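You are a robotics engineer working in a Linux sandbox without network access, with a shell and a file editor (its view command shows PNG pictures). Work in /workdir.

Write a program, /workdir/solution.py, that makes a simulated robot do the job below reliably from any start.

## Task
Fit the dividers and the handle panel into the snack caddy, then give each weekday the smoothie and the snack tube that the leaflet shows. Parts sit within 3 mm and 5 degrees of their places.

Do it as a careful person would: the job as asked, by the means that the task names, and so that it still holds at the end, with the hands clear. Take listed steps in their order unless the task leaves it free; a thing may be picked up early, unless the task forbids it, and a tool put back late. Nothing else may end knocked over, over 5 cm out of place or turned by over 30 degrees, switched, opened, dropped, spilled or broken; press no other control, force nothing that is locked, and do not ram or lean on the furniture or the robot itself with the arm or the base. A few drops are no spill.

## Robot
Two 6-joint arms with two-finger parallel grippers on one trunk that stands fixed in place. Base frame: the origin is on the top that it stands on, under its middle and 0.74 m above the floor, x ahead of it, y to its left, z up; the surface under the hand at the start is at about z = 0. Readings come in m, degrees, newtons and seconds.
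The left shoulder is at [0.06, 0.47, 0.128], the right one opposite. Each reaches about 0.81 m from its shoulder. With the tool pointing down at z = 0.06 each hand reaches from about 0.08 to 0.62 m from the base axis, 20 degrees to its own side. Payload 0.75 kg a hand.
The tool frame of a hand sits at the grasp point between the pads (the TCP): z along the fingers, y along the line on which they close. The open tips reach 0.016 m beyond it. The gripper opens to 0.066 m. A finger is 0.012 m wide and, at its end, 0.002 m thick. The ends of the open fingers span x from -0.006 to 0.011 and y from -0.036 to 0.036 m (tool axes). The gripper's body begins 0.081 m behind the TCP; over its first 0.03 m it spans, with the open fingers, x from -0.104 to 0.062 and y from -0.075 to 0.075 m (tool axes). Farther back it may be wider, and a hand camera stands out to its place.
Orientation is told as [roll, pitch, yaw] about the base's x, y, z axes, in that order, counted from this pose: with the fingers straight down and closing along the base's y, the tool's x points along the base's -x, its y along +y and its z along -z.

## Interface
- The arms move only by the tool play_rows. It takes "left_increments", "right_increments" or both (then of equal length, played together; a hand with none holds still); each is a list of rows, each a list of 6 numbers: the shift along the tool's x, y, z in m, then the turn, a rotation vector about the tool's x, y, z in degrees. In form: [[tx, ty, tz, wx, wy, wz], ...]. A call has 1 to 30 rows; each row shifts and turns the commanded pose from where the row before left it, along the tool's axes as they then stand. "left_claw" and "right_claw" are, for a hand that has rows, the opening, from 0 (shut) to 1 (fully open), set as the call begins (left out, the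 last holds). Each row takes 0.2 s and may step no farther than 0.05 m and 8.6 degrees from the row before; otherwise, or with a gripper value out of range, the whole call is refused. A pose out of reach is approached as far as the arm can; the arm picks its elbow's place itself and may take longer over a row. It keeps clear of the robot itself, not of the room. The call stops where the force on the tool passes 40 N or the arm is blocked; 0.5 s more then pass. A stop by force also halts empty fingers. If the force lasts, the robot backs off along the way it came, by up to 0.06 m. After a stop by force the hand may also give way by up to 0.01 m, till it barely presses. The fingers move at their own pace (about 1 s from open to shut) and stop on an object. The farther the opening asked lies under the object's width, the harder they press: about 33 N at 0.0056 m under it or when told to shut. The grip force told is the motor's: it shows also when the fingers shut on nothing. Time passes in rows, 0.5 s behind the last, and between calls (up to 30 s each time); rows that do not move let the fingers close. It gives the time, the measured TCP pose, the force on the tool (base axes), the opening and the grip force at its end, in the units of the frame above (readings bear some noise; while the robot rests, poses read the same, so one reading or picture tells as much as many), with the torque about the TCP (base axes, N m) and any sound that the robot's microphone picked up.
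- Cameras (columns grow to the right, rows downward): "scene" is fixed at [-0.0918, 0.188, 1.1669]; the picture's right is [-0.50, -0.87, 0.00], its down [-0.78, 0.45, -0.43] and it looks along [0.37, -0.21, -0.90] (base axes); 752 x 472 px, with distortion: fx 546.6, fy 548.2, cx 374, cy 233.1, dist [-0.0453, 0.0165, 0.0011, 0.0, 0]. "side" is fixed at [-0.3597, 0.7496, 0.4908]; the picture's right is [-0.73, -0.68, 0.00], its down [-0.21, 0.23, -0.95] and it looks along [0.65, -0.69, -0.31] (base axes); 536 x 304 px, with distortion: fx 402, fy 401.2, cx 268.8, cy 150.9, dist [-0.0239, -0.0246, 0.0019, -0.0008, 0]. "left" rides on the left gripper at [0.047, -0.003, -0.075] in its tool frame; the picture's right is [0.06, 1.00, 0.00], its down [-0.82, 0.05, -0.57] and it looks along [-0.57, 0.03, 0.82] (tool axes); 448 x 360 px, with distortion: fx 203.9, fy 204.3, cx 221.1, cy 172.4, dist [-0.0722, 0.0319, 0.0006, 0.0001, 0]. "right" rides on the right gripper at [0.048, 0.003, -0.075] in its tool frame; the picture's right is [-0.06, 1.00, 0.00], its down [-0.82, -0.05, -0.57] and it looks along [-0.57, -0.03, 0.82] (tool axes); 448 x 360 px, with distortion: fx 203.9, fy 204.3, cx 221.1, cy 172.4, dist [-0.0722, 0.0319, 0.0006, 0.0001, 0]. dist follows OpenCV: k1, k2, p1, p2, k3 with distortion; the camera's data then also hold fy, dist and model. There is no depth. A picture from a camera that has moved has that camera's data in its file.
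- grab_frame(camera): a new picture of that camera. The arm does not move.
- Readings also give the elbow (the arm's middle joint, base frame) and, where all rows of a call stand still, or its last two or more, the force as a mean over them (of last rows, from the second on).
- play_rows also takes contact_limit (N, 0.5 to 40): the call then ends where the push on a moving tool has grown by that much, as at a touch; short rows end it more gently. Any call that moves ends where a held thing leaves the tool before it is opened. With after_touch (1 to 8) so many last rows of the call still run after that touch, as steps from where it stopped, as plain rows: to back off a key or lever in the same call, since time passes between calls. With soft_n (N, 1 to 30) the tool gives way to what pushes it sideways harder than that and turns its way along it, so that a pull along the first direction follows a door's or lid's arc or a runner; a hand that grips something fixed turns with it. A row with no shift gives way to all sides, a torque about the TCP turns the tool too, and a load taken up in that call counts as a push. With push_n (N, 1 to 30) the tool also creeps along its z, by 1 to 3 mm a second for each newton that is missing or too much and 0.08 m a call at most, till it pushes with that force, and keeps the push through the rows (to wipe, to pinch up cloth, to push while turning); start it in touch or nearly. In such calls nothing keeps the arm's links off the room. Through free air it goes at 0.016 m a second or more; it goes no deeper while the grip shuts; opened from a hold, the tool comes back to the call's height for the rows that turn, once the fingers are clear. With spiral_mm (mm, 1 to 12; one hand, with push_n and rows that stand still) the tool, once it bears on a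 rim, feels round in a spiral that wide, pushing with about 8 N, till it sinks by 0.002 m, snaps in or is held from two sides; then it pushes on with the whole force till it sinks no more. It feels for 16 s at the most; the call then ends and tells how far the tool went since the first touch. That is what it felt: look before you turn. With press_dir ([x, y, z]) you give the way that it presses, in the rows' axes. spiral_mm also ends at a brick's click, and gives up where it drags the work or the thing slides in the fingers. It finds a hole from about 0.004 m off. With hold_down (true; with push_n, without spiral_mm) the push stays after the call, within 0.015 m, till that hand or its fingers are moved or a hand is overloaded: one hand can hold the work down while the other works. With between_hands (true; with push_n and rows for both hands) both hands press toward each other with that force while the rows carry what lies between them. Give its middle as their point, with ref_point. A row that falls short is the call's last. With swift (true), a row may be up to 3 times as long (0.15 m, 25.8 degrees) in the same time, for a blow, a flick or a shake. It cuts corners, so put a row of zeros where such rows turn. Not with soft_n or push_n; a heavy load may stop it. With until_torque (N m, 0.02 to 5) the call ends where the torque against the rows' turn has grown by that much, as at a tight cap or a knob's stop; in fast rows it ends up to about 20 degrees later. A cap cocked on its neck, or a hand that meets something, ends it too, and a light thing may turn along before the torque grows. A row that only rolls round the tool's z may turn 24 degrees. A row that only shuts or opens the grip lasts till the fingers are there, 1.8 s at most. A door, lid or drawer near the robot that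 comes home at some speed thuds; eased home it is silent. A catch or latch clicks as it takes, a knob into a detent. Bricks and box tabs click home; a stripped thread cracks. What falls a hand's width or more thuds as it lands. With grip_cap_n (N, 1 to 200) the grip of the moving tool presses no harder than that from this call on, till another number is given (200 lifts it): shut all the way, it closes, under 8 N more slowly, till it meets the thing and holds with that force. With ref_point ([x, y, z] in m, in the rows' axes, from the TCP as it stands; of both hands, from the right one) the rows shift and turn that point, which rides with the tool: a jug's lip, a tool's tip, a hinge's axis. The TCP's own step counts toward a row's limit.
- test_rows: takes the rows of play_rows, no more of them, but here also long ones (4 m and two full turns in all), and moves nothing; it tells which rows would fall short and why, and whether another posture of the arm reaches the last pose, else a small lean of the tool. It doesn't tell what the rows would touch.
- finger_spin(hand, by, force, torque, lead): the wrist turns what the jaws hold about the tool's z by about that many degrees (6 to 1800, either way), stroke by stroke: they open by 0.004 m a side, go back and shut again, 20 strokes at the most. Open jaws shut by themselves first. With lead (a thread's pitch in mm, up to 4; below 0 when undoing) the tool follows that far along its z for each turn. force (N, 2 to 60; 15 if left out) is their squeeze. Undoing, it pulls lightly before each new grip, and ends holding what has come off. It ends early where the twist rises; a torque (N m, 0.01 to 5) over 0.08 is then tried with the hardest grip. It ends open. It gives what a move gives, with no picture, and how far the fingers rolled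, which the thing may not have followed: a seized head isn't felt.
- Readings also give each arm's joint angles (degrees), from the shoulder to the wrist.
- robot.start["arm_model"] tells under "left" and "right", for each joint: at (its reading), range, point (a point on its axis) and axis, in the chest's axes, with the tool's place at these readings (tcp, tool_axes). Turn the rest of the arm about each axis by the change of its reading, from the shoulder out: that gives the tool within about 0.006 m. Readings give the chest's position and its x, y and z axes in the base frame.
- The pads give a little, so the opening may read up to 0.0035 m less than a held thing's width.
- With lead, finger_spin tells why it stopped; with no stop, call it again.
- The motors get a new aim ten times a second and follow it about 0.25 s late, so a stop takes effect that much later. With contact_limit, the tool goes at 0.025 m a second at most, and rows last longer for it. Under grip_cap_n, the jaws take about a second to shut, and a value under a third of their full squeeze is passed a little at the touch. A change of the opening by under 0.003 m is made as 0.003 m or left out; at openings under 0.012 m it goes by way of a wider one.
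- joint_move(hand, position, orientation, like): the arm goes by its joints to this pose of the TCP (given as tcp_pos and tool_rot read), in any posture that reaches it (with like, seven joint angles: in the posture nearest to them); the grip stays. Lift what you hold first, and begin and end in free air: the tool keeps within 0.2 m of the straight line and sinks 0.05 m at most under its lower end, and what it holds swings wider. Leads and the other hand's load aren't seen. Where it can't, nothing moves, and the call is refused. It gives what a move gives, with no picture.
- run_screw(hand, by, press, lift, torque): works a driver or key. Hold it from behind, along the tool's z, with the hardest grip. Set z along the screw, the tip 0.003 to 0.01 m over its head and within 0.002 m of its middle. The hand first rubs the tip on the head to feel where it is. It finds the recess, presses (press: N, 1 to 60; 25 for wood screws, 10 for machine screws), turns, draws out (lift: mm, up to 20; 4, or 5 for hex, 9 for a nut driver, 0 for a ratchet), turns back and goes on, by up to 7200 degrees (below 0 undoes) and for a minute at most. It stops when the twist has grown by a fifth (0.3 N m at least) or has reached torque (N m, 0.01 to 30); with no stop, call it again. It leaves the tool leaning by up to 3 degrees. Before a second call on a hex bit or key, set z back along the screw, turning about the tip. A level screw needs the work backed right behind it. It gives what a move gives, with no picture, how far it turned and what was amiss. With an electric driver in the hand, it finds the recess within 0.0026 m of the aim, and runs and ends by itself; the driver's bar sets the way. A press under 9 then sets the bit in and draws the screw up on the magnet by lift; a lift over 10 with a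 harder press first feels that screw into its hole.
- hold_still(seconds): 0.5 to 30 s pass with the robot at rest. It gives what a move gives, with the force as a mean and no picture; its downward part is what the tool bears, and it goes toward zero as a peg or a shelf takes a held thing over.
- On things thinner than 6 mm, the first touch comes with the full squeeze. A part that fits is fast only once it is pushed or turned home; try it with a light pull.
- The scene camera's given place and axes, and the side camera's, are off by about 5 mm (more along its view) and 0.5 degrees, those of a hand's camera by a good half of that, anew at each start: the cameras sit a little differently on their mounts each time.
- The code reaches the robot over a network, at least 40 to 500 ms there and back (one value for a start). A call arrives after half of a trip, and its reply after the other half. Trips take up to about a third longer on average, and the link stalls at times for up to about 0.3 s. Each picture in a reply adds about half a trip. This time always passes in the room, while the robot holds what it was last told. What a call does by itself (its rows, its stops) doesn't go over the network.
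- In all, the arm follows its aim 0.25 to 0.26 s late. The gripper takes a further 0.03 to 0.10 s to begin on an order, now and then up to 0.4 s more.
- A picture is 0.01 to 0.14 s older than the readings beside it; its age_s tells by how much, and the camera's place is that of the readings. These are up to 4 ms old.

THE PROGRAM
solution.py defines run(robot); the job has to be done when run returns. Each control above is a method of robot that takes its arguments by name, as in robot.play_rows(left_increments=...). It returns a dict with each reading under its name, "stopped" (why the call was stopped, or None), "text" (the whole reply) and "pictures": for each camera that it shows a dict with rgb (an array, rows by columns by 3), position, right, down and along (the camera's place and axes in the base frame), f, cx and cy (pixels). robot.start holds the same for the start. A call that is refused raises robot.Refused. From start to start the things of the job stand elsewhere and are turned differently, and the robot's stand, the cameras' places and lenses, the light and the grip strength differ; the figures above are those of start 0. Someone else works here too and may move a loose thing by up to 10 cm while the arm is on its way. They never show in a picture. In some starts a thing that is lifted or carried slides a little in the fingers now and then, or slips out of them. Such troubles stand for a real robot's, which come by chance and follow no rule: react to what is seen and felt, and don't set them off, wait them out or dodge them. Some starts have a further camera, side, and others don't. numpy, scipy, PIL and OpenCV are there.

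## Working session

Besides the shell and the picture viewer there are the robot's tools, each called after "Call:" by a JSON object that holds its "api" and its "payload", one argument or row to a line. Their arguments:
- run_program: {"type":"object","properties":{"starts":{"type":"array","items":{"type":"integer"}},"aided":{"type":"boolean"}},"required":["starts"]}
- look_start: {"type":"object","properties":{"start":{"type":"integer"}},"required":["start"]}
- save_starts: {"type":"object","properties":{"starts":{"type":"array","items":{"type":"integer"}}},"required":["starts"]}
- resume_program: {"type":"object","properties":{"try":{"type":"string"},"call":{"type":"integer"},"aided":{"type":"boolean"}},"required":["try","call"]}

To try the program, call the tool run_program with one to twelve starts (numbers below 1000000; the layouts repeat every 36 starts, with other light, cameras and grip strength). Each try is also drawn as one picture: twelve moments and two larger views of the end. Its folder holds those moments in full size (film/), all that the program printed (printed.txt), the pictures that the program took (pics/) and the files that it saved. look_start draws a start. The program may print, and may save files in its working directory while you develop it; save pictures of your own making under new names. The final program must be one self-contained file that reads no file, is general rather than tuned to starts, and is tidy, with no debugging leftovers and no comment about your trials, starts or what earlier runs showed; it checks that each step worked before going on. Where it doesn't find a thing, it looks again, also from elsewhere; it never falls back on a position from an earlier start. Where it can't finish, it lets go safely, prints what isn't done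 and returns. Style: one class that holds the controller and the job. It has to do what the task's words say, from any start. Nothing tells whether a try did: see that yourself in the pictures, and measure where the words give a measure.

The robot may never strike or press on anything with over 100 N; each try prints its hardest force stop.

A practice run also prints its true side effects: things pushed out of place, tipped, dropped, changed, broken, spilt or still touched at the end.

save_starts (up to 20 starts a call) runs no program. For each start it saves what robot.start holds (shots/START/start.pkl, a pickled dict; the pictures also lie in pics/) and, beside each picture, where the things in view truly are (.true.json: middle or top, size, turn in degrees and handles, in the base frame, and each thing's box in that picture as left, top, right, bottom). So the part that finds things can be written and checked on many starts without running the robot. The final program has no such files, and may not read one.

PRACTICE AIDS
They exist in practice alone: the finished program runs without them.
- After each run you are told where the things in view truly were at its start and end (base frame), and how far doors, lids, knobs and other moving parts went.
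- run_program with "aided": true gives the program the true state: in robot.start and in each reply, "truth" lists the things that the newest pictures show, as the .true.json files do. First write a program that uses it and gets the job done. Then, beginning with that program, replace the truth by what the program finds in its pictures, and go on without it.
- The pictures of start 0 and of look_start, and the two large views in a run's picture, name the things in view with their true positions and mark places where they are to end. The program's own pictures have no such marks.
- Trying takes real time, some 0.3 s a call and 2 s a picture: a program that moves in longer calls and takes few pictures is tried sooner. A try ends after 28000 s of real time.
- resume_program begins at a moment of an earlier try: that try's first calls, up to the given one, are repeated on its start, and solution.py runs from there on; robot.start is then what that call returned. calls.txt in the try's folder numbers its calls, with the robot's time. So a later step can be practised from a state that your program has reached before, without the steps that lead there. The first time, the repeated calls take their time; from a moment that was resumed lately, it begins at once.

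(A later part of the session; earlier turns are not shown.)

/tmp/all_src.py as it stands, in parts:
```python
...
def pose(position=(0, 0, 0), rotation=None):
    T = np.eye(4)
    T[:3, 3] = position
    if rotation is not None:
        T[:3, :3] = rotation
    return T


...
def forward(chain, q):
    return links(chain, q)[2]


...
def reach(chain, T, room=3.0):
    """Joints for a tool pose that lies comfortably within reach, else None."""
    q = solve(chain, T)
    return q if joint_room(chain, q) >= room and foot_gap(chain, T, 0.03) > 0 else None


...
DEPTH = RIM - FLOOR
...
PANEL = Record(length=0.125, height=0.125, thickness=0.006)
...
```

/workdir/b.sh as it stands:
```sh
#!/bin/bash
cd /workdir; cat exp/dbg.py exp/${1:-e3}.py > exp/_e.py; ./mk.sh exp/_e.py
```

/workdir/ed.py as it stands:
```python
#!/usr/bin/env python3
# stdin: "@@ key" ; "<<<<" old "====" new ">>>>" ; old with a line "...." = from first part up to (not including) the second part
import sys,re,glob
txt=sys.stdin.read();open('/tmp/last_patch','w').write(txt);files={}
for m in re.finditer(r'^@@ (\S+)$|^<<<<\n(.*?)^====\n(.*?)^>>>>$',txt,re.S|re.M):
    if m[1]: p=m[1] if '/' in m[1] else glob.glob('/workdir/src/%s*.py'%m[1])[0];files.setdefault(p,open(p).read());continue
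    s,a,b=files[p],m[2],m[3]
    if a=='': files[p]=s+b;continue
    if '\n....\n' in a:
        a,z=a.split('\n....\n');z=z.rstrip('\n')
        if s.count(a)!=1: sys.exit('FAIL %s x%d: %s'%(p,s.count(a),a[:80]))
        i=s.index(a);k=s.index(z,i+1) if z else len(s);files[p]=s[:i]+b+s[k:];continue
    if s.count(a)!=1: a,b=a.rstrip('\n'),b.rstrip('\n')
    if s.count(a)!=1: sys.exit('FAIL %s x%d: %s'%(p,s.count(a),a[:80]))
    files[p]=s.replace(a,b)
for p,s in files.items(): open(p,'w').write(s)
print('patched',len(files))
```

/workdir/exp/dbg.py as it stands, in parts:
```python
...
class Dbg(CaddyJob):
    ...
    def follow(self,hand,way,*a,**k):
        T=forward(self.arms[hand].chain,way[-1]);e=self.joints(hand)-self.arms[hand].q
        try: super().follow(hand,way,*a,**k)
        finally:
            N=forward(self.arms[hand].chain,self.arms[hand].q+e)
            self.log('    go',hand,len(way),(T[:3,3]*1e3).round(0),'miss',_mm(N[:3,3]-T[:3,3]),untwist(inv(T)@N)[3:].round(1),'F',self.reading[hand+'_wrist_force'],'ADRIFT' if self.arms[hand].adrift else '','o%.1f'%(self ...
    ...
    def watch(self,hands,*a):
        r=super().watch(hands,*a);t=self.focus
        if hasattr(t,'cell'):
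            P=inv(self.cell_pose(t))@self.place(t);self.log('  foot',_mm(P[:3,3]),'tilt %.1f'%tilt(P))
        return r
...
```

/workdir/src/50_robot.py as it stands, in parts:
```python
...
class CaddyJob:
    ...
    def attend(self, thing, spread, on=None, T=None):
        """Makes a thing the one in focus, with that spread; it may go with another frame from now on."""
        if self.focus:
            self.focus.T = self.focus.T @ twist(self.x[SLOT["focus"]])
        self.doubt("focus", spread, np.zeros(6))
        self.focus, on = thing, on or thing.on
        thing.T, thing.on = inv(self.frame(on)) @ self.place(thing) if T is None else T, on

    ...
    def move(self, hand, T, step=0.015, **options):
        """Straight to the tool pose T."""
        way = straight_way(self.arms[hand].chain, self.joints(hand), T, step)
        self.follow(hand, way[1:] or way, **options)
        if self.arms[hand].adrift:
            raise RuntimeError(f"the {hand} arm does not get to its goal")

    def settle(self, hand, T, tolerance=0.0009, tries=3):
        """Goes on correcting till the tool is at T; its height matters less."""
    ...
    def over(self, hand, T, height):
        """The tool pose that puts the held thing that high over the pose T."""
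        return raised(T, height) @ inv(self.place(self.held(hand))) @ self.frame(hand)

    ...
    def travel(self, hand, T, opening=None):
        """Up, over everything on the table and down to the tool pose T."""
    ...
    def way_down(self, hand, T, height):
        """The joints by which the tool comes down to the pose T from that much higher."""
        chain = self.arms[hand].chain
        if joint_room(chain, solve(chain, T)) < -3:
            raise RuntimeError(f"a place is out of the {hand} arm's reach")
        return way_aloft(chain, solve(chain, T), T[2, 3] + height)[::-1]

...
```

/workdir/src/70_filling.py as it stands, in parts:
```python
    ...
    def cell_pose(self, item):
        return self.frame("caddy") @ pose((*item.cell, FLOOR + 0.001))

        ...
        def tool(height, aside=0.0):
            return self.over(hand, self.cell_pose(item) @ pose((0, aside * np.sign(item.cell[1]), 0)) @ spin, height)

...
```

```bash
cd /workdir && cat src/60_parts.py; cat exp/e6.py exp/e3.py; cat lg.sh
```

```text
    # ------------------------------------------------------------ moving the caddy

    def bring_caddy(self, suits):
        """Slides the caddy, if need be, to the place nearest to its own that suits(place, with a margin or not)."""
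        shifts = np.array([(x, y, yaw) for x in np.arange(-10, 6) * 0.015 for y in np.arange(-4, 11) * 0.015
                           for yaw in np.arange(-9, 10) * 10.0])
        for _ in range(3):
            places = self.home + shifts[np.argsort(shifted(0, shifts))]
            if suits(self.x[SLOT["caddy"]], False):
                return
            points = np.vstack([self.obstacles("caddy", *self.contents()).points] + [
                apply(self.frame(name), edge_points(FIXTURES[name])) for name in self.found & {"rack", "board"}])
            points = points[points[:, 2] < RIM]
            if not any(self.way_is_free(place, points) and suits(place, True) and self.slide_caddy(place) for place in places):
                break
        raise RuntimeError("the caddy cannot be brought to a suitable place")

    def contents(self):
        return [thing for thing in self.things() if thing.on == "caddy"]

    def way_is_free(self, goal, points):
        gaps = [(abs(apply(inv(flat_pose(*place)), points)[:, :2]) - (LENGTH, WIDTH)).max(1).min()
                for place in np.linspace(self.x[SLOT["caddy"]], goal, 7)]
        return min(gaps[1:]) > min(gaps[0] - 0.002, 0.008)

    def slide_caddy(self, goal):
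        """Pinches a wall and slides the caddy to the goal (x, y, yaw); False if no hand can."""
        stations = [flat_pose(*place) for place in np.linspace(self.x[SLOT["caddy"]], goal, 7)]
        inside, outside = self.obstacles("caddy"), self.obstacles("caddy", *self.contents())
        for grip in wall_grips():
            for hand, arm in self.arms.items():
                way = [reach(arm.chain, T @ grip, 5) for T in (raised(stations[0], 0.05), *stations)]
                if (not self.held(hand) and all(q is not None for q in way) and abs(np.diff(way, axis=0)).max() < 60
                        and gripper_gap(stations[0] @ grip, 0.028, inside) > 0.003
                        and all(gripper_gap(T @ grip, 0.028, outside) > 0.005 for T in stations)):
                    self.drag(hand, grip, goal)
                    return True
        return False

    def drag(self, hand, grip, goal):
        self.park(OTHER[hand])
        for camera in islice(self.caddy_views(hand, 55), 1):
            self.check("caddy", camera)
        self.travel(hand, raised(self.frame("caddy") @ grip, 0.05), 0.028)
        self.check("caddy", self.snap(hand))
        self.settle(hand, raised(self.frame("caddy") @ grip, 0.035), 0.0015)
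        self.move(hand, self.frame("caddy") @ grip)
        if self.grip(hand, 0) < WALL - 0.002:
            raise RuntimeError("the fingers have missed the caddy's wall")
        start = self.x[SLOT["caddy"]]
        count = int(np.linalg.norm((goal - start) / (0.008, 0.008, 3))) + 2
        try:
            self.trace(hand, [flat_pose(*place) @ grip for place in np.linspace(start, goal, count)[1:]])
        finally:
            T = self.frame(hand) @ inv(grip)
            self.doubt("caddy", (0.005, 0.005, 4), (*T[:2, 3], goal[2] + wrap(bearing(T[:, 0]) - goal[2])))
        self.grip(hand, 0.028)
        self.move(hand, raised(self.frame(hand), 0.05))
        self.check("caddy", self.snap(hand))
        self.park(hand)

    # ------------------------------------------------------------ dividers and panel

    def assemble(self):
        for part in self.parts:
            if part.on == "caddy":
                continue
            if not part.on:
                raise RuntimeError(f"a {part.name} is lost")
            self.bring_caddy(self.suits_assembly)
            seat = self.free_seats(part)[0]
            grip, seat = self.seat_plan(part, seat, self.frame("caddy"), 3)
            if part.on != "left":
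                self.pick_plate(part, grip)
            self.post_observer(self.frame("caddy") @ seat)
            self.seat_plate(part, seat)

    def free_seats(self, part):
        """The seats that are left for a part, those far from the right hand's camera first."""
        taken = [other.T[0, 3] for other in self.contents()]
        seats = SEATS[4:] if part.size is PANEL else [seat for seat in SEATS[:4] if all(abs(seat[0, 3] - x) > 0.01 for x in taken)]
        return sorted(seats, key=lambda seat: -np.linalg.norm((self.frame("caddy") @ seat)[:3, 3] - self.arms["right"].chain.shoulder))

    def seat_plan(self, part, seat, caddy, room):
        """The best grip, and the seat turned to suit it, with which the left arm reaches a seat; or None."""
        plans = []
        for grip in [part.grip] if part.on == "left" else plate_grips(part.size):
            for turned in (seat, seat @ flat_pose(0, 0, 180)):
                ends = [solve(self.arms["left"].chain, raised(caddy @ turned @ grip, height)) for height in (0, RIM + 0.01)]
                least = min(joint_room(self.arms["left"].chain, q) for q in ends)
                if least > room:
                    plans.append((min(least, 25) - 0.5 * (180 - tilt(grip)), grip, turned))
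        return max(plans, key=lambda plan: plan[0])[1:] if plans else None

    def suits_assembly(self, place, margin):
        """Whether the left arm reaches all seats that are left, and has room there."""
        caddy, tools = flat_pose(*place), []
        for part in [part for part in self.parts if part.on != "caddy"][:1] + self.parts[4:]:
            for seat in self.free_seats(part):
                plan = self.seat_plan(part, seat, caddy, 14 if margin else 4)
                if not plan:
                    return False
                tools.append(caddy @ plan[1] @ plan[0])
        obstacles = self.obstacles("caddy", *self.parts)
        return all(gripper_gap(T, 0.02, obstacles) > (0.008 if margin else 0.002) for T in tools)

    def post_observer(self, seat):
        """Puts the right hand's camera where it sees the face of a plate in that seat."""
        target, normal = seat[:3, 3] + (0, 0, 0.06), bearing(seat[:, 1])
        ahead = bearing(target - self.arms["right"].chain.shoulder)
        azimuths = sorted(ahead + np.arange(-60, 61, 10), key=lambda a: abs(abs(wrap(a - normal, 180)) - 35) + 0.3 * abs(a - ahead))
        for elevation, distance in ((38, 0.3), (50, 0.3)):
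            for camera in self.lookouts("right", target, azimuths, elevation, distance):
                return self.check("caddy", camera)
        raise RuntimeError("there is no room to watch the caddy")

    def pick_plate(self, part, grip):
        chain, obstacles = self.arms["left"].chain, self.obstacles(part)
        turns = [T for T in (self.place(part), self.place(part) @ flat_pose(0, 0, 180)) if reach(chain, T @ grip) is not None]
        if not turns:
            raise RuntimeError(f"a {part.name} is out of reach")
        best = max(turns, key=lambda T: gripper_gap(T @ grip, 0.025, obstacles))
        self.attend(part, np.zeros(6), T=inv(self.frame(part.on)) @ best)
        self.travel("left", raised(self.place(part) @ grip, 0.05), 0.025)
        self.check("rack", self.snap("left"))
        self.settle("left", raised(self.place(part) @ grip, 0.03), 0.002)
        self.check("rack", self.snap("left"))
        self.move("left", self.place(part) @ grip)
        self.settle("left", self.place(part) @ grip, 0.0012)
        part.grip = grip
        self.grasp("left", grip, part.size.thickness)

    def watch(self, hands, turn=3.0):
        """Looks at the caddy and at the held thing, which may have turned by about so much; gives whether that was seen."""
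        self.loosen((0.002, 0.0001, 0.002, 0.1, turn, 0.1))
        cameras = [self.snap(hand) for hand in hands]
        self.check("caddy", *cameras)
        return any([self.look_at_focus(camera) for camera in cameras])

    def heights(self, part, seat):
        """How high the two lower corners of a plate are over its seat."""
        corners = [(side * part.size.length, 0, 0) for side in (-1, 1)]
        return apply(inv(self.frame("caddy") @ seat) @ self.place(part), corners)[:, 2]

    def lower_plate(self, part, seat, start, end, rounds, sway):
        """Lowers the held plate over its seat while it circles and twists a little, so that it does not bind."""
        poses = []
        for share in np.linspace(0, 1, 8 * rounds + 1)[1:]:
            angle, size = 2 * np.pi * rounds * share, sway * min(1, 4 * (1 - share))
            wobble = flat_pose(size * np.cos(angle), size * np.sin(angle), np.degrees(size * np.sin(1.5 * angle) / part.size.length))
            poses.append(self.over("left", self.frame("caddy") @ seat @ wobble, start + share * (end - start)))
        self.trace("left", poses)

    def seat_plate(self, part, seat):
        if self.focus is not part:
            self.attend(part, np.zeros(6))
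        self.travel("left", self.over("left", self.frame("caddy") @ seat, DEPTH + 0.014))
        for sway in (0.001, 0.0018, 0.0024, 0.003, 0.0024):
            for height in (0.005, 0.004):
                self.watch(("right", "left"))
                self.settle("left", self.over("left", self.frame("caddy") @ seat, DEPTH + height))
            self.lower_plate(part, seat, DEPTH + 0.001, DEPTH - 0.009, 2, sway)
            if self.watch(["right"]) and self.heights(part, seat).max() < DEPTH - 0.0045:
                break
            self.move("left", raised(self.frame("left"), 0.014), free=False)
        else:
            raise RuntimeError(f"a {part.name} does not enter its grooves")
        self.move("left", self.over("left", self.frame("caddy") @ seat, -0.002), 0.004, free=False)
        for _ in range(3):
            self.watch(("right", "left"))
            if self.heights(part, seat).max() < 0.0025:
                break
            self.lower_plate(part, seat, self.heights(part, seat).mean(), -0.004, 2, 0.0012)
        else:
            raise RuntimeError(f"a {part.name} does not go down in its grooves")
        self.release("left", "caddy", seat, 0.03)
        self.confirm(part, ("right", "left"), (0.0005, 0.0005, 0.002, 0.2, 1.5, 0.2), 0.003)

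    def confirm(self, thing, hands, spread, tolerance):
        """Makes sure that a thing that has been let go sits where it belongs in the caddy."""
        T = thing.T
        for cameras in chained([[self.snap(hand) for hand in hands]], zip(islice(self.caddy_views(hands[0], 62), 3))):
            self.check("caddy", *cameras)
            self.attend(thing, spread)
            seen = any([self.look_at_focus(camera, 0.5) for camera in cameras])
            height = self.place(thing)[2, 3] - T[2, 3]
            self.attend(thing, np.zeros(6), T=T)
            if seen and height < tolerance:
                return
        self.lose(thing)
        raise RuntimeError(f"a {thing.name} does not sit in its place")

def verdict(tr):
    cad=[t for t in tr if 'caddy' in t['name']][0];C=inv(flat_pose(*cad['centre'][:2],cad['yaw']));bad=[];worst=0
    want={n:[] for n in KINDS}
    for x,a,b in zip((-.1,-.05,0,.05,.1),('strawberry','mango','blueberry','strawberry','mango'),('raisin','pistachio','apricot','cashew','almond')):
        want[a+' smoothie'].append((x,.026,.0565));want[b+' tube'].append((x,-.026,.0475))
    want['divider']=[(x,0,.031) for x in GROOVES];want['handle panel']=[(0,0,.069)];n=0
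    for t in tr:
        if t['name'] in want:
            n+=1;p=apply(C,t['centre']);d=min((p-w for w in want[t['name']]),key=np.linalg.norm)
            if np.linalg.norm(d)>(0.003 if t['name'] in('divider','handle panel') else 0.008) or t['tilt']>5: bad.append('%s %d/%d'%(t['name'][:3],np.linalg.norm(d)*1e3,t['tilt']))
            else: worst=max(worst,np.linalg.norm(d))
    return ('OK' if not bad and n==15 else 'BAD %d '%n+'; '.join(bad))+' worst %.1f'%(worst*1e3)
class Drop(Dbg):
    def insert_item(self,item,hand,spin):
        rng=self.__dict__.setdefault('rng',np.random.default_rng(int(abs(self.home[0])*1e6)))
        if getattr(item,'dropped',0) or rng.random()<0.3: item.dropped=1;return super().insert_item(item,hand,spin)
        item.dropped=1
        if self.focus is not item: self.attend(item,np.zeros(6))
        off=rng.uniform(-1,1,2)*rng.choice([0.008,0.03,0.03]);h=rng.choice([0.14,0.14,0.18])
        self.travel(hand,forward(self.arms[hand].chain,self.way_down(hand,self.over(hand,self.cell_pose(item)@pose((*off,0))@spin,DEPTH+0.01),h-0.065)[0]))
        self.grip(hand,0.05);self.take(self.robot.hold_still(seconds=1));self.grip(hand,0,14)
        self.snap(hand);tr=self.truth;self.snap('scene');C=inv(self.frame('caddy'))
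        d=[(_mm(apply(C,t['centre'])).round().tolist(),t['tilt']) for t in (self.truth if any(t['name']==item.name for t in self.truth) else tr) if t['name']==item.name]
        self.log('DROP',item.name,_mm(item.cell),_mm(off),h,d);print('DROP',item.name[:3],_mm(item.cell),d)
        raise RuntimeError('')
def run(robot):
    j=Drop(robot)
    try: j.run()
    except Exception: j.log(traceback.format_exc());print(traceback.format_exc()[-600:])
    j.snap('scene');v=verdict(j.truth) if j.truth else ''
    j.log('END cpu %.0f'%time.process_time(),v);print(v)

def verdict(tr):
    cad=[t for t in tr if 'caddy' in t['name']][0];C=inv(flat_pose(*cad['centre'][:2],cad['yaw']));bad=[];worst=0
    want={n:[] for n in KINDS}
    for x,a,b in zip((-.1,-.05,0,.05,.1),('strawberry','mango','blueberry','strawberry','mango'),('raisin','pistachio','apricot','cashew','almond')):
        want[a+' smoothie'].append((x,.026,.0565));want[b+' tube'].append((x,-.026,.0475))
    want['divider']=[(x,0,.031) for x in GROOVES];want['handle panel']=[(0,0,.069)];n=0
    for t in tr:
        if t['name'] in want:
            n+=1;p=apply(C,t['centre']);d=min((p-w for w in want[t['name']]),key=np.linalg.norm)
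            if np.linalg.norm(d)>(0.003 if t['name'] in('divider','handle panel') else 0.008) or t['tilt']>5: bad.append('%s %d/%d'%(t['name'][:3],np.linalg.norm(d)*1e3,t['tilt']))
            else: worst=max(worst,np.linalg.norm(d))
    return ('OK' if not bad and n==15 else 'BAD %d '%n+'; '.join(bad))+' worst %.1f'%(worst*1e3)
def run(robot):
    j=Dbg(robot)
    try: j.run()
    except Exception: j.log(traceback.format_exc());print(traceback.format_exc()[-600:])
    j.snap('scene');v=verdict(j.truth) if j.truth else ''
    j.log('END cpu %.0f'%time.process_time(),v);print(v)
#!/bin/bash
# lg.sh run from to [all]
awk -v a=$2 -v b=$3 '$1>=a && $1<=b' /workdir/runs/$1/log.txt | if [ -z "$4" ]; then grep -v -E '^ *[0-9]+     (obs [0-9]+ [a-z ]+ e[0-9]+  |go|grip)'; else cat; fi | sed -E 's/ +/ /g; s/\[ /[/g; s/ \]/]/g' | cut -c1-150
```

```bash
cd /workdir && cp -r src old/src_ctx8a && ./ed.py <<'E'
@@ 70
<<<<
    def insert_item(self, item, hand, spin):
....
        for _ in range(3):
            for height in (0.007, 0.006):
====
    def over_cell(self, item, spin, height, aside=0.0):
        """The tool pose that puts a held item that high over its cell, and that far aside, away from the handle."""
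        return self.over(item.on, self.cell_pose(item) @ pose((0, aside * np.sign(item.cell[1]), 0)) @ spin, height)

    def way_past_handle(self, item, spin):
        """The joints by which a held item comes down to just over the caddy's rim; None if the arm cannot do that."""
        for aside in (0.006, 0.003, 0):
            end = self.over_cell(item, spin, DEPTH + 0.011, aside)
            if reach(self.arms[item.on].chain, end, -2) is not None:
                return self.way_down(item.on, end, PANEL.height - DEPTH)
        return None

    def insert_item(self, item, hand, spin):
        """Lowers the held item into its cell; False if it is askew in the fingers or does not go in."""
        if self.focus is not item:
            self.attend(item, np.zeros(6))
        way = self.way_past_handle(item, spin)
        if way:
            self.travel(hand, forward(self.arms[hand].chain, way[0]))
            way = self.watch([hand], 4) and self.way_past_handle(item, spin)
        if not way:
            return False
        self.follow(hand, way)
>>>>
<<<<
                self.settle(hand, tool(DEPTH + height), 0.0012)
====
                self.settle(hand, self.over_cell(item, spin, DEPTH + height), 0.0012)
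>>>>
<<<<
            self.move(hand, tool(DEPTH - 0.014), 0.004, free=False)
====
            self.move(hand, self.over_cell(item, spin, DEPTH - 0.014), 0.004, free=False)
>>>>
<<<<
                self.move(hand, tool(0.008), 0.008, free=False)
                self.move(hand, tool(0.0), 0.004, free=False)
====
                self.move(hand, self.over_cell(item, spin, 0.008), 0.008, free=False)
                self.move(hand, self.over_cell(item, spin, 0.0), 0.004, free=False)
>>>>
E
sed -n '/def over_cell/,/^    # -----/p' src/70_filling.py; ./b.sh; grep -n "def \|^class" exp/dbg.py | head -50
```

```text
patched 1
    def over_cell(self, item, spin, height, aside=0.0):
        """The tool pose that puts a held item that high over its cell, and that far aside, away from the handle."""
        return self.over(item.on, self.cell_pose(item) @ pose((0, aside * np.sign(item.cell[1]), 0)) @ spin, height)

    def way_past_handle(self, item, spin):
        """The joints by which a held item comes down to just over the caddy's rim; None if the arm cannot do that."""
        for aside in (0.006, 0.003, 0):
            end = self.over_cell(item, spin, DEPTH + 0.011, aside)
            if reach(self.arms[item.on].chain, end, -2) is not None:
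                return self.way_down(item.on, end, PANEL.height - DEPTH)
        return None

    def insert_item(self, item, hand, spin):
        """Lowers the held item into its cell; False if it is askew in the fingers or does not go in."""
        if self.focus is not item:
            self.attend(item, np.zeros(6))
        way = self.way_past_handle(item, spin)
        if way:
            self.travel(hand, forward(self.arms[hand].chain, way[0]))
            way = self.watch([hand], 4) and self.way_past_handle(item, spin)
        if not way:
            return False
        self.follow(hand, way)
        for _ in range(3):
            for height in (0.007, 0.006):
                self.watch([hand], 1)
                self.settle(hand, self.over_cell(item, spin, DEPTH + height), 0.0012)
            over = self.frame(hand)
            self.move(hand, self.over_cell(item, spin, DEPTH - 0.014), 0.004, free=False)
            if self.watch([hand], 1) and self.place(item)[2, 3] < RIM - 0.007:
                self.move(hand, self.over_cell(item, spin, 0.008), 0.008, free=False)
                self.move(hand, self.over_cell(item, spin, 0.0), 0.004, free=False)
                return True
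            self.move(hand, raised(over, 0.008), free=False)
            self.loosen((0.002, 0.0001, 0.004, 0.1, 4, 0.1))
        return False
2117 solution.py
5:def _overlay(cam,sight,x,s=1.5):
12:def _mm(v): return (np.asarray(v)*1e3).round(1)
13:class Dbg(CaddyJob):
15:    def log(self,*a): print('%5.0f'%self.reading['time_s'],*a,flush=True,file=open('log.txt','a'))
16:    def state(self): return dict(state={k:v for k,v in self.__dict__.items() if k not in('robot','reading','truth')},reading={k:v for k,v in self.reading.items() if k not in('pictures',)})
17:    def snap(self,name):
20:            def grab_frame(s,camera): return r
27:    def observe(self,camera,shape,where,cover=None,needed=GOOD_SCORE):
31:        def spy(*a,**k): got.append(real(*a,**k));return got[-1]
39:    def follow(self,hand,way,*a,**k):
45:    def grip(self,hand,*a,**k):
47:    def find(self,name,camera):
49:    def survey(self,camera):
52:    def heights(self,part,seat):
55:    def put_back(self,hand): self.log('PUTBACK');print('%.0f put back'%self.reading['time_s']);return super().put_back(hand)
56:    def watch(self,hands,*a):
61:    def confirm(self,*a):
63:    def strip_contrast(self,*a):
65:    def read_plan(self,camera):
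67:    def choose_move(self):
70:    def drag(self,hand,grip,goal):
72:    def pick_plate(self,part,grip): self.log('PICK',part.name,round(180-tilt(grip)));return super().pick_plate(part,grip)
73:    def seat_plate(self,part,seat): self.log('SEAT',_mm(seat[0,3]));return super().seat_plate(part,seat)
74:    def persist(self,step,tries):
75:        def logged():
```

Call:
{"api": "run_program", "payload": {
  "starts": [40,44,48,51,52,53,55,56],
  "aided": true
}}

```text
start 40: the program ran to its end; ended at 845 s after 442 calls; force stops 0; side effects: none; picture: runs/023_start40/film.png
truly, at the start (base frame, m): snack caddy middle [0.241, -0.002, 0.028], turned -24.0 degrees; divider middle [0.293, 0.342, 0.034], turned 0.0 degrees; divider middle [0.293, 0.282, 0.034], turned 0.0 degrees; divider middle [0.293, 0.222, 0.034], turned 0.0 degrees; divider middle [0.293, 0.162, 0.034], turned 0.0 degrees; handle panel middle [0.408, 0.252, 0.072], turned -90.0 degrees; strawberry smoothie middle [0.411, -0.178, 0.05], turned 121.0 degrees; mango smoothie middle [0.346, -0.241, 0.059], turned 109.0 degrees; blueberry smoothie middle [0.408, -0.249, 0.059], turned -87.0 degrees; strawberry smoothie middle [0.321, -0.56, 0.019], turned 176.0 degrees; mango smoothie middle [0.436, -0.342, 0.059], turned 41.0 degrees; raisin tube middle [0.124, -0.27, 0.041], turned 83.0 degrees; pistachio tube middle [0.333, -0.381, 0.05], turned -84.0 degrees; apricot tube middle [0.258, -0.334, 0.05], turned -78.0 degrees; cashew tube middle [0.419, -0.417, 0.05], turned -48.0 degrees; almond tube middle [0.258, -0.249, 0.05], turned -108.0 degrees
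truly, at the end (base frame, m): snack caddy middle [0.242, -0.003, 0.028], turned -24.0 degrees; divider middle [0.266, -0.013, 0.031], turned -114.0 degrees; divider middle [0.311, -0.033, 0.031], turned -114.0 degrees; divider middle [0.22, 0.007, 0.031], turned -114.0 degrees; divider middle [0.174, 0.028, 0.031], turned 66.0 degrees; handle panel middle [0.242, -0.003, 0.069], turned 156.0 degrees; strawberry smoothie middle [0.161, 0.06, 0.056], turned 143.0 degrees; mango smoothie middle [0.344, -0.019, 0.056], turned 115.0 degrees; blueberry smoothie middle [0.252, 0.021, 0.056], turned -51.0 degrees; strawberry smoothie middle [0.298, -0.001, 0.056], turned 79.0 degrees; mango smoothie middle [0.208, 0.04, 0.056], turned 107.0 degrees; raisin tube middle [0.141, 0.013, 0.047], turned 179.0 degrees; pistachio tube middle [0.185, -0.008, 0.047], turned -63.0 degrees; apricot tube middle [0.232, -0.025, 0.047], turned -176.0 degrees; cashew tube middle [0.279, -0.047, 0.047], turned 33.0 degrees; almond tube middle [0.324, -0.066, 0.047], turned 48.0 degrees
OK worst 2.0

start 44: the program ran to its end; ended at 1001 s after 565 calls; force stops 0; side effects: none; picture: runs/023_start44/film.png
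truly, at the start (base frame, m): snack caddy middle [0.308, -0.01, 0.028], turned 10.0 degrees; divider middle [0.293, 0.342, 0.034], turned 0.0 degrees; divider middle [0.293, 0.282, 0.034], turned 0.0 degrees; divider middle [0.293, 0.222, 0.034], turned 0.0 degrees; divider middle [0.293, 0.162, 0.034], turned 0.0 degrees; handle panel middle [0.408, 0.252, 0.072], turned -90.0 degrees; strawberry smoothie middle [0.426, -0.171, 0.05], turned 136.0 degrees; mango smoothie middle [0.333, -0.389, 0.059], turned -118.0 degrees; blueberry smoothie middle [0.408, -0.249, 0.059], turned -87.0 degrees; strawberry smoothie middle [0.345, -0.55, 0.02], turned -179.0 degrees; mango smoothie middle [0.408, -0.381, 0.059], turned -69.0 degrees; raisin tube middle [0.267, -0.395, 0.05], turned -165.0 degrees; pistachio tube middle [0.4, -0.3, 0.05], turned -90.0 degrees; apricot tube middle [0.065, -0.291, 0.041], turned 35.0 degrees; cashew tube middle [0.334, -0.197, 0.041], turned 51.0 degrees; almond tube middle [0.258, -0.229, 0.05], turned 158.0 degrees
truly, at the end (base frame, m): snack caddy middle [0.307, -0.006, 0.028], turned 10.0 degrees; divider middle [0.233, -0.018, 0.031], turned -80.0 degrees; divider middle [0.282, -0.01, 0.031], turned -80.0 degrees; divider middle [0.332, -0.001, 0.031], turned -80.0 degrees; divider middle [0.38, 0.007, 0.031], turned -80.0 degrees; handle panel middle [0.306, -0.006, 0.069], turned -170.0 degrees; strawberry smoothie middle [0.204, 0.005, 0.056], turned 146.0 degrees; mango smoothie middle [0.401, 0.038, 0.056], turned -75.0 degrees; blueberry smoothie middle [0.303, 0.018, 0.056], turned -46.0 degrees; strawberry smoothie middle [0.349, 0.028, 0.056], turned 57.0 degrees; mango smoothie middle [0.25, 0.014, 0.056],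 turned 33.0 degrees; raisin tube middle [0.214, -0.045, 0.047], turned -155.0 degrees; pistachio tube middle [0.263, -0.039, 0.047], turned -64.0 degrees; apricot tube middle [0.312, -0.03, 0.047], turned -165.0 degrees; cashew tube middle [0.361, -0.02, 0.047], turned 137.0 degrees; almond tube middle [0.408, -0.013, 0.047], turned 49.0 degrees
345 the caddy is not where it was
363 the caddy is not where it was
381 the caddy is not where it was
398 the caddy is not where it was
416 the caddy is not where it was
435 the caddy is not where it was
453 the caddy is not where it was
470 the caddy is not where it was
488 the caddy is not where it was
506 the caddy is not where it was
524 the caddy is not where it was
542 the caddy is not where it was
OK worst 4.5

start 48: the program ran to its end; ended at 675 s after 424 calls; force stops 0; side effects: none; picture: runs/023_start48/film.png
truly, at the start (base frame, m): snack caddy middle [0.244, -0.039, 0.028], turned -136.0 degrees; divider middle [0.293, 0.342, 0.034], turned 0.0 degrees; divider middle [0.293, 0.282, 0.034], turned 0.0 degrees; divider middle [0.293, 0.222, 0.034], turned 0.0 degrees; divider middle [0.293, 0.162, 0.034], turned 0.0 degrees; handle panel middle [0.408, 0.252, 0.072], turned -90.0 degrees; strawberry smoothie middle [0.408, -0.315, 0.059], turned -105.0 degrees; mango smoothie middle [0.332, -0.226, 0.059], turned 73.0 degrees; blueberry smoothie middle [0.408, -0.249, 0.059], turned -87.0 degrees; strawberry smoothie middle [0.402, -0.555, 0.02], turned 3.0 degrees; mango smoothie middle [0.408, -0.381, 0.059], turned -69.0 degrees; raisin tube middle [0.102, -0.279, 0.041], turned -104.0 degrees; pistachio tube middle [0.301, -0.395, 0.05], turned -7.0 degrees; apricot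 tube middle [0.172, -0.283, 0.041], turned -147.0 degrees; cashew tube middle [0.317, -0.293, 0.05], turned -15.0 degrees; almond tube middle [0.233, -0.418, 0.05], turned 138.0 degrees
truly, at the end (base frame, m): snack caddy middle [0.243, -0.042, 0.028], turned -135.0 degrees; divider middle [0.19, -0.094, 0.031], turned -45.0 degrees; divider middle [0.225, -0.06, 0.031], turned -45.0 degrees; divider middle [0.261, -0.024, 0.031], turned -45.0 degrees; divider middle [0.297, 0.011, 0.031], turned -45.0 degrees; handle panel middle [0.243, -0.043, 0.069], turned 45.0 degrees; strawberry smoothie middle [0.227, -0.095, 0.056], turned 179.0 degrees; mango smoothie middle [0.298, -0.025, 0.056], turned -17.0 degrees; blueberry smoothie middle [0.26, -0.059, 0.056], turned -163.0 degrees; strawberry smoothie middle [0.332, 0.007, 0.056], turned 178.0 degrees; mango smoothie middle [0.191, -0.131, 0.056], turned -9.0 degrees; raisin tube middle [0.295, 0.046, 0.047], turned 30.0 degrees; pistachio tube middle [0.26, 0.01, 0.047], turned 98.0 degrees; apricot tube middle [0.226, -0.024, 0.047], turned -73.0 degrees; cashew tube middle [0.191, -0.059, 0.047], turned 104.0 degrees; almond tube middle [0.154, -0.094, 0.047], turned 94.0 degrees
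OK worst 3.4

start 51: the program ran to its end; ended at 611 s after 424 calls; force stops 0; side effects: none; picture: runs/023_start51/film.png
truly, at the start (base frame, m): snack caddy middle [0.244, -0.027, 0.028], turned -37.0 degrees; divider middle [0.293, 0.342, 0.034], turned 0.0 degrees; divider middle [0.293, 0.282, 0.034], turned 0.0 degrees; divider middle [0.293, 0.222, 0.034], turned 0.0 degrees; divider middle [0.293, 0.162, 0.034], turned 0.0 degrees; handle panel middle [0.408, 0.252, 0.072], turned -90.0 degrees; strawberry smoothie middle [0.424, -0.388, 0.059], turned 118.0 degrees; mango smoothie middle [0.429, -0.179, 0.05], turned 33.0 degrees; blueberry smoothie middle [0.408, -0.249, 0.059], turned -87.0 degrees; strawberry smoothie middle [0.428, -0.469, 0.059], turned -75.0 degrees; mango smoothie middle [0.33, -0.222, 0.059], turned -139.0 degrees; raisin tube middle [0.097, -0.343, 0.041], turned -40.0 degrees; pistachio tube middle [0.318, -0.412, 0.05], turned 25.0 degrees; apricot tube middle [0.116, -0.28, 0.041], turned -89.0 degrees; cashew tube middle [0.333, -0.315, 0.05], turned -100.0 degrees; almond tube middle [0.258, -0.249, 0.05], turned -108.0 degrees
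truly, at the end (base frame, m): snack caddy middle [0.246, -0.031, 0.028], turned -37.0 degrees; divider middle [0.306, -0.076, 0.031], turned -126.0 degrees; divider middle [0.266, -0.046, 0.031], turned -127.0 degrees; divider middle [0.226, -0.017, 0.031], turned -127.0 degrees; divider middle [0.186, 0.014, 0.031], turned 53.0 degrees; handle panel middle [0.246, -0.031, 0.069], turned 143.0 degrees; strawberry smoothie middle [0.303, -0.039, 0.056], turned 156.0 degrees; mango smoothie middle [0.341, -0.069, 0.056], turned 42.0 degrees; blueberry smoothie middle [0.262, -0.009, 0.056], turned -64.0 degrees; strawberry smoothie middle [0.181, 0.049, 0.056], turned 23.0 degrees; mango smoothie middle [0.221, 0.022, 0.056], turned -116.0 degrees; raisin tube middle [0.151, 0.009, 0.047], turned 134.0 degrees; pistachio tube middle [0.191, -0.021, 0.047], turned 33.0 degrees; apricot tube middle [0.232, -0.048, 0.047], turned 40.0 degrees; cashew tube middle [0.272, -0.08, 0.047], turned -47.0 degrees; almond tube middle [0.31, -0.112, 0.047], turned -160.0 degrees
OK worst 4.1

start 52: the program ran to its end; ended at 281 s after 176 calls; force stops 0; side effects: none; picture: runs/023_start52/film.png
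truly, at the start (base frame, m): snack caddy middle [0.298, -0.028, 0.028], turned 145.0 degrees; divider middle [0.293, 0.342, 0.034], turned 0.0 degrees; divider middle [0.293, 0.282, 0.034], turned 0.0 degrees; divider middle [0.293, 0.222, 0.034], turned 0.0 degrees; divider middle [0.293, 0.162, 0.034], turned 0.0 degrees; handle panel middle [0.408, 0.252, 0.072], turned -90.0 degrees; strawberry smoothie middle [0.408, -0.315, 0.059], turned -105.0 degrees; mango smoothie middle [0.305, -0.241, 0.059], turned 38.0 degrees; blueberry smoothie middle [0.422, -0.186, 0.05], turned 179.0 degrees; strawberry smoothie middle [0.237, -0.447, 0.059], turned -79.0 degrees; mango smoothie middle [0.408, -0.381, 0.059], turned -69.0 degrees; raisin tube middle [0.267, -0.367, 0.05], turned -8.0 degrees; pistachio tube middle [0.333, -0.381, 0.05], turned -84.0 degrees; apricot tube middle [0.071, -0.266, 0.041], turned -20.0 degrees; cashew tube middle [0.333, -0.315, 0.05], turned -100.0 degrees; almond tube middle [0.232, -0.248, 0.05], turned 27.0 degrees
truly, at the end (base frame, m): snack caddy middle [0.303, -0.019, 0.028], turned 155.0 degrees; divider middle [0.281, -0.008, 0.031], turned -115.0 degrees; divider middle [0.326, -0.03, 0.031], turned -115.0 degrees; divider middle [0.236, 0.012, 0.031], turned -115.0 degrees; divider middle [0.372, -0.051, 0.031], turned -115.0 degrees; handle panel middle [0.484, 0.249, 0.012], turned -90.0 degrees; strawberry smoothie middle [0.408, -0.315, 0.059], turned -105.0 degrees; mango smoothie middle [0.305, -0.241, 0.059], turned 38.0 degrees; blueberry smoothie middle [0.422, -0.186, 0.05], turned 179.0 degrees; strawberry smoothie middle [0.237, -0.447, 0.059], turned -79.0 degrees; mango smoothie middle [0.408,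 -0.381, 0.059], turned -69.0 degrees; raisin tube middle [0.267, -0.367, 0.05], turned -8.0 degrees; pistachio tube middle [0.333, -0.381, 0.05], turned -84.0 degrees; apricot tube middle [0.071, -0.266, 0.041], turned -20.0 degrees; cashew tube middle [0.333, -0.315, 0.05], turned -100.0 degrees; almond tube middle [0.232, -0.248, 0.05], turned 27.0 degrees
253  row 4 (left hand): the held thing left the tool
267 a handle panel is lost
270 a handle panel is lost
273 a handle panel is lost
277 a handle panel is lost
280 a handle panel is lost
Not done, as a handle panel is lost. Not in the caddy: handle panel, blueberry smoothie, mango smoothie, strawberry smoothie, strawberry smoothie, mango smoothie, apricot tube, pistachio tube, cashew tube, raisin tube, almond tube
BAD 15 han 328/90; str 231/0; man 180/0; blu 193/0; str 390/0; man 325/0; rai 356/0; pis 365/0; apr 363/0; cas 346/0; alm 294/0 worst 1.2

start 53: the program ran to its end; ended at 872 s after 446 calls; force stops 0; side effects: none; picture: runs/023_start53/film.png
truly, at the start (base frame, m): snack caddy middle [0.22, -0.003, 0.028], turned 168.0 degrees; divider middle [0.293, 0.342, 0.034], turned 0.0 degrees; divider middle [0.293, 0.282, 0.034], turned 0.0 degrees; divider middle [0.293, 0.222, 0.034], turned 0.0 degrees; divider middle [0.293, 0.162, 0.034], turned 0.0 degrees; handle panel middle [0.408, 0.252, 0.072], turned -90.0 degrees; strawberry smoothie middle [0.408, -0.315, 0.059], turned -105.0 degrees; mango smoothie middle [0.333, -0.249, 0.059], turned -96.0 degrees; blueberry smoothie middle [0.408, -0.249, 0.059], turned -87.0 degrees; strawberry smoothie middle [0.261, -0.467, 0.059], turned 20.0 degrees; mango smoothie middle [0.42, -0.433, 0.059], turned 109.0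 degrees; raisin tube middle [0.106, -0.266, 0.041], turned 62.0 degrees; pistachio tube middle [0.333, -0.381, 0.05], turned -84.0 degrees; apricot tube middle [0.224, -0.34, 0.05], turned -118.0 degrees; cashew tube middle [0.239, -0.234, 0.05], turned -20.0 degrees; almond tube middle [0.406, -0.17, 0.041], turned -142.0 degrees
truly, at the end (base frame, m): snack caddy middle [0.22, -0.002, 0.028], turned 168.0 degrees; divider middle [0.146, 0.013, 0.031], turned -102.0 degrees; divider middle [0.196, 0.003, 0.031], turned -102.0 degrees; divider middle [0.244, -0.007, 0.031], turned -102.0 degrees; divider middle [0.293, -0.017, 0.031], turned -102.0 degrees; handle panel middle [0.22, -0.002, 0.069], turned 168.0 degrees; strawberry smoothie middle [0.313, -0.048, 0.056], turned -71.0 degrees; mango smoothie middle [0.117, -0.004, 0.056], turned -96.0 degrees; blueberry smoothie middle [0.215, -0.026, 0.056], turned -38.0 degrees; strawberry smoothie middle [0.165, -0.017, 0.056], turned 96.0 degrees; mango smoothie middle [0.264, -0.037, 0.056], turned 172.0 degrees; raisin tube middle [0.323, 0.003, 0.047], turned -129.0 degrees; pistachio tube middle [0.274, 0.014, 0.047], turned -50.0 degrees; apricot tube middle [0.226, 0.023, 0.047], turned -85.0 degrees; cashew tube middle [0.177, 0.034, 0.047], turned 28.0 degrees; almond tube middle [0.126, 0.044, 0.047], turned -64.0 degrees
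339  row 5 (right hand): the held thing left the tool
383  row 5 (right hand): the held thing left the tool
OK worst 2.7

start 55: the program ran to its end; ended at 754 s after 464 calls; force stops 0; side effects: none; picture: runs/023_start55/film.png
truly, at the start (base frame, m): snack caddy middle [0.275, -0.042, 0.028], turned -79.0 degrees; divider middle [0.293, 0.342, 0.034], turned 0.0 degrees; divider middle [0.293, 0.282, 0.034], turned 0.0 degrees; divider middle [0.293, 0.222, 0.034], turned 0.0 degrees; divider middle [0.293, 0.162, 0.034], turned 0.0 degrees; handle panel middle [0.408, 0.252, 0.072], turned -90.0 degrees; strawberry smoothie middle [0.408, -0.315, 0.059], turned -105.0 degrees; mango smoothie middle [0.321, -0.246, 0.059], turned -110.0 degrees; blueberry smoothie middle [0.507, -0.29, 0.02], turned -92.0 degrees; strawberry smoothie middle [0.336, -0.464, 0.059], turned -61.0 degrees; mango smoothie middle [0.265, -0.418, 0.059], turned 100.0 degrees; raisin tube middle [0.129, -0.263, 0.041], turned 84.0 degrees; pistachio tube middle [0.333, -0.381, 0.05], turned -84.0 degrees; apricot tube middle [0.225, -0.333, 0.05], turned 40.0 degrees; cashew tube middle [0.333, -0.315, 0.05], turned -100.0 degrees; almond tube middle [0.421, -0.169, 0.041], turned -137.0 degrees
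truly, at the end (base frame, m): snack caddy middle [0.268, -0.047, 0.028], turned -80.0 degrees; divider middle [0.28, -0.12, 0.031], turned 10.0 degrees; divider middle [0.272, -0.071, 0.031], turned 10.0 degrees; divider middle [0.263, -0.023, 0.031], turned 10.0 degrees; divider middle [0.255, 0.028, 0.031], turned 10.0 degrees; handle panel middle [0.268, -0.047, 0.069], turned 100.0 degrees; strawberry smoothie middle [0.276, 0.056, 0.056], turned -69.0 degrees; mango smoothie middle [0.311, -0.14, 0.056], turned -101.0 degrees; blueberry smoothie middle [0.295, -0.044, 0.056], turned -178.0 degrees; strawberry smoothie middle [0.302, -0.092, 0.056], turned -66.0 degrees; mango smoothie middle [0.284, 0.008, 0.056], turned 108.0 degrees; raisin tube middle [0.225, 0.048, 0.047], turned 153.0 degrees; pistachio tube middle [0.235, 0.0, 0.047], turned -150.0 degrees; apricot tube middle [0.242, -0.051, 0.047], turned -131.0 degrees; cashew tube middle [0.251, -0.102, 0.047], turned -91.0 degrees; almond tube middle [0.259, -0.148, 0.047], turned -128.0 degrees
OK worst 2.7

start 56: the program ran to its end; ended at 760 s after 450 calls; force stops 0; side effects: none; picture: runs/023_start56/film.png
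truly, at the start (base frame, m): snack caddy middle [0.304, -0.06, 0.028], turned 160.0 degrees; divider middle [0.293, 0.342, 0.034], turned 0.0 degrees; divider middle [0.293, 0.282, 0.034], turned 0.0 degrees; divider middle [0.293, 0.222, 0.034], turned 0.0 degrees; divider middle [0.293, 0.162, 0.034], turned 0.0 degrees; handle panel middle [0.408, 0.252, 0.072], turned -90.0 degrees; strawberry smoothie middle [0.408, -0.315, 0.059], turned -104.0 degrees; mango smoothie middle [0.332, -0.25, 0.059], turned -95.0 degrees; blueberry smoothie middle [0.436, -0.234, 0.059], turned 80.0 degrees; strawberry smoothie middle [0.524, -0.453, 0.019], turned 94.0 degrees; mango smoothie middle [0.434, -0.387, 0.059], turned -124.0 degrees; raisin tube middle [0.245, -0.345, 0.05], turned 16.0 degrees; pistachio tube middle [0.319, -0.413, 0.05], turned -123.0 degrees; apricot tube middle [0.147, -0.254, 0.041], turned -174.0 degrees; cashew tube middle [0.333, -0.316, 0.05], turned -99.0 degrees; almond tube middle [0.257, -0.251, 0.05], turned -107.0 degrees
truly, at the end (base frame, m): snack caddy middle [0.295, -0.038, 0.028], turned 170.0 degrees; divider middle [0.222, -0.026, 0.031], turned -100.0 degrees; divider middle [0.271, -0.034, 0.031], turned -100.0 degrees; divider middle [0.319, -0.042, 0.031], turned -100.0 degrees; divider middle [0.37, -0.051, 0.031], turned -100.0 degrees; handle panel middle [0.296, -0.038, 0.069], turned 170.0 degrees; strawberry smoothie middle [0.39, -0.081, 0.056], turned -99.0 degrees; mango smoothie middle [0.194, -0.045, 0.056], turned -75.0 degrees; blueberry smoothie middle [0.291, -0.061, 0.056], turned 131.0 degrees; strawberry smoothie middle [0.242, -0.054, 0.056], turned 114.0 degrees; mango smoothie middle [0.341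, -0.071, 0.056], turned -44.0 degrees; raisin tube middle [0.397, -0.029, 0.047], turned -39.0 degrees; pistachio tube middle [0.35, -0.021, 0.047], turned -86.0 degrees; apricot tube middle [0.3, -0.012, 0.047], turned -169.0 degrees; cashew tube middle [0.25, -0.005, 0.047], turned -34.0 degrees; almond tube middle [0.202, 0.005, 0.047], turned -28.0 degrees
OK worst 2.7
```

```bash
cd /workdir && ./lg.sh 023_start52 225 262 all | head -50; echo; ./lg.sh 023_start44 325 385 all | head -70
```

```text
 236 go left 30 [410. 243. 185.] miss [-0.9 -0.1 -2.7] [-0.2 0.1 0.6] F [-2.1, 1.5, 0.5] o24.8
 236 obs 66 left e118 0.76/84 [-1.6 2. -1.2] [0.1 0.4 -0.2]
 238 go left 2 [410. 243. 165.] miss [0. 0.7 0.6] [-0.1 0.4 0.] F [1.2, -0.7, 2.8] o24.8
 238 obs 67 left e118 0.74/92 [-0.5 0.6 -0.5] [0. 0.2 0.1]
 239 go left 3 [410. 244. 135.] miss [1. 0.9 0.5] [0.1 -0. -0.1] F [1.1, -1.2, 2.5] o24.8
 240 go left 1 [410. 244. 135.] miss [1. 0.7 -0.] [0.1 0.1 -0.] F [2.0, -1.5, -1.0] o24.8
 241 go left 1 [410. 244. 135.] miss [1. 0.7 -0.] [0.1 0.1 -0.] F [1.0, -0.9, -0.5] o24.8
 242 go left 1 [410. 244. 135.] miss [0.6 0.1 -0.3] [0.1 0.1 -0.] F [2.0, -1.8, 0.2] o24.8
 243 grip left [0 200] -> 0.005 32.7
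 245 go left 4 [410. 244. 165.] miss [-1.2 0.4 -0.1] [-0.3 -0.1 -0.2] F [-0.6, 0.4, -4.0] o5.0
 251 go right 25 [172. -108. 219.] miss [-1.3 0.5 1.5] [-0.4 0.2 -0.2] F [1.1, 5.7, 2.5] o65.9
 251 obs 68 right e210 0.75/335 [-0. -0.4 -0.6] [0.1 0.1 -0.1]
 251 SEAT 0.0
 253 go left 23 [298. -23. 195.] miss [109.1 269.3 43.4] [-40. -0.2 -109.] F [-1.6, 0.3, -1.3] ADRIFT o0.0
 253 TROUBLE RuntimeError('the left arm has stopped: stopped in row 4 (left hand): the held thing left the tool; the commanded pose is now the measure
 254 grip left [0 200] -> 0.0 25.3
 255 grip left [0.02] -> 0.02 0.0
 256 grip right [0.07] -> 0.0659 0.0
 262 go left 22 [300. 470. 300.] miss [0.9 -0.5 1.5] [0. -0.3 -0.1] F [3.9, -1.6, 3.9] o20.0

 328 go right 27 [336. -388. 172.] miss [0.1 -1.2 -0.7] [0.3 -0.5 -0.1] F [-0.1, 1.8, 2.9] o44.3
 328 survey 95 right man:3 pis:2 cas:7 alm:2 unknown []
 328 obs 95 right e104 0.73/75 [0.6 -0.2 0.1] [-0.1 -0.4 0.1]
 331 go right 3 [339. -387. 141.] miss [-0.6 -1.2 1.4] [0.1 -0. 0.1] F [0.1, -0.6, 2.4] o44.3
 331 obs 96 right e104 0.73/93 [0.8 0.1 0.] [0.2 -0.3 -0.1]
 332 go right 1 [339. -388. 135.] miss [0.2 0.6 -0.5] [0.1 -0. -0.3] F [1.3, -1.4, 2.5] o44.3
 334 go right 3 [339. -388. 111.] miss [0. 0. 0.2] [0.1 0.4 -0.1] F [-0.4, 0.3, 3.3] o44.3
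 336 grip right [0 14] -> 0.0271 13.0
 337 go right 4 [339. -387. 141.] miss [-6.8 -0.4 -6.8] [-0.6 0.9 -0.2] F [-0.6, -0.1, -4.0] o27.1
 345 go right 31 [402. 42. 253.] miss [-1.5 -1.6 -6.8] [-0.1 1.3 -0.] F [-4.0, -6.8, -3.1] o27.1
 345 obs 97 right e324 FAILED 0.75/4 [0. 0. 0.] [0. 0. 0.]
 345 find caddy 97 False [311.5 -3.5] 10.3
 345 TROUBLE RuntimeError('the caddy is not where it was')
 347 grip left [0.04] -> 0.038 0.1
 348 grip right [0 14] -> 0.0271 12.2
 354 go right 23 [300. -470. 300.] miss [-1.8 2.4 2.2] [-0.4 -1. -0.4] F [3.6, 0.7, 2.5] o27.1
 354 obs 98 scene e324 0.74/294 [0.5 -0.3 -0.1] [-0. -0. -0.]
 354 find caddy 98 True [310.7 -4.2] 10.1
 354 STEP fill cpu 35
 354 survey 99 scene blu:2 str_:1 apr:1 pis:4 cas:8 rai:1 alm:2 unknown []
 354 MOVE mango smoothie right 30 gaps [22. 9.2] cell
 363 go right 24 [396. 35. 256.] miss [-1.4 -0.4 -5.4] [-0.5 0.6 0.3] F [-6.4, -6.5, -3.3] o27.1
 363 obs 100 right e324 FAILED 0.00/0 [0. 0. 0.] [0. 0. 0.]
 363 find caddy 100 False [310.7 -4.2] 10.1
 363 TROUBLE RuntimeError('the caddy is not where it was')
 366 grip left [0.05] -> 0.046 0.2
 366 grip right [0 14] -> 0.0271 13.2
 372 go right 23 [300. -470. 300.] miss [2.8 -1.1 0.9] [0.1 -0.5 0.2] F [2.9, 0.8, 0.3] o27.1
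 372 obs 101 scene e324 0.75/296 [0.5 -0.3 -0.1] [-0. -0. -0.]
 372 find caddy 101 True [310.7 -4.2] 10.1
 372 STEP fill cpu 40
 372 survey 102 scene blu:0 str_:0 apr:0 pis:0 cas:0 rai:0 alm:0 unknown []
 372 MOVE mango smoothie right 30 gaps [22. 4.3] cell
 381 go right 22 [399. 38. 254.] miss [-0.4 -1.6 2.1] [-0.4 -0. 0.2] F [-1.1, -3.2, -1.1] o27.1
 381 obs 103 right e324 FAILED 0.60/1 [0. 0. 0.] [0. 0. 0.]
 381 find caddy 103 False [310.7 -4.2] 10.1
 381 TROUBLE RuntimeError('the caddy is not where it was')
 383 grip left [0.05] -> 0.054 0.0
 384 grip right [0 14] -> 0.0271 13.1
```

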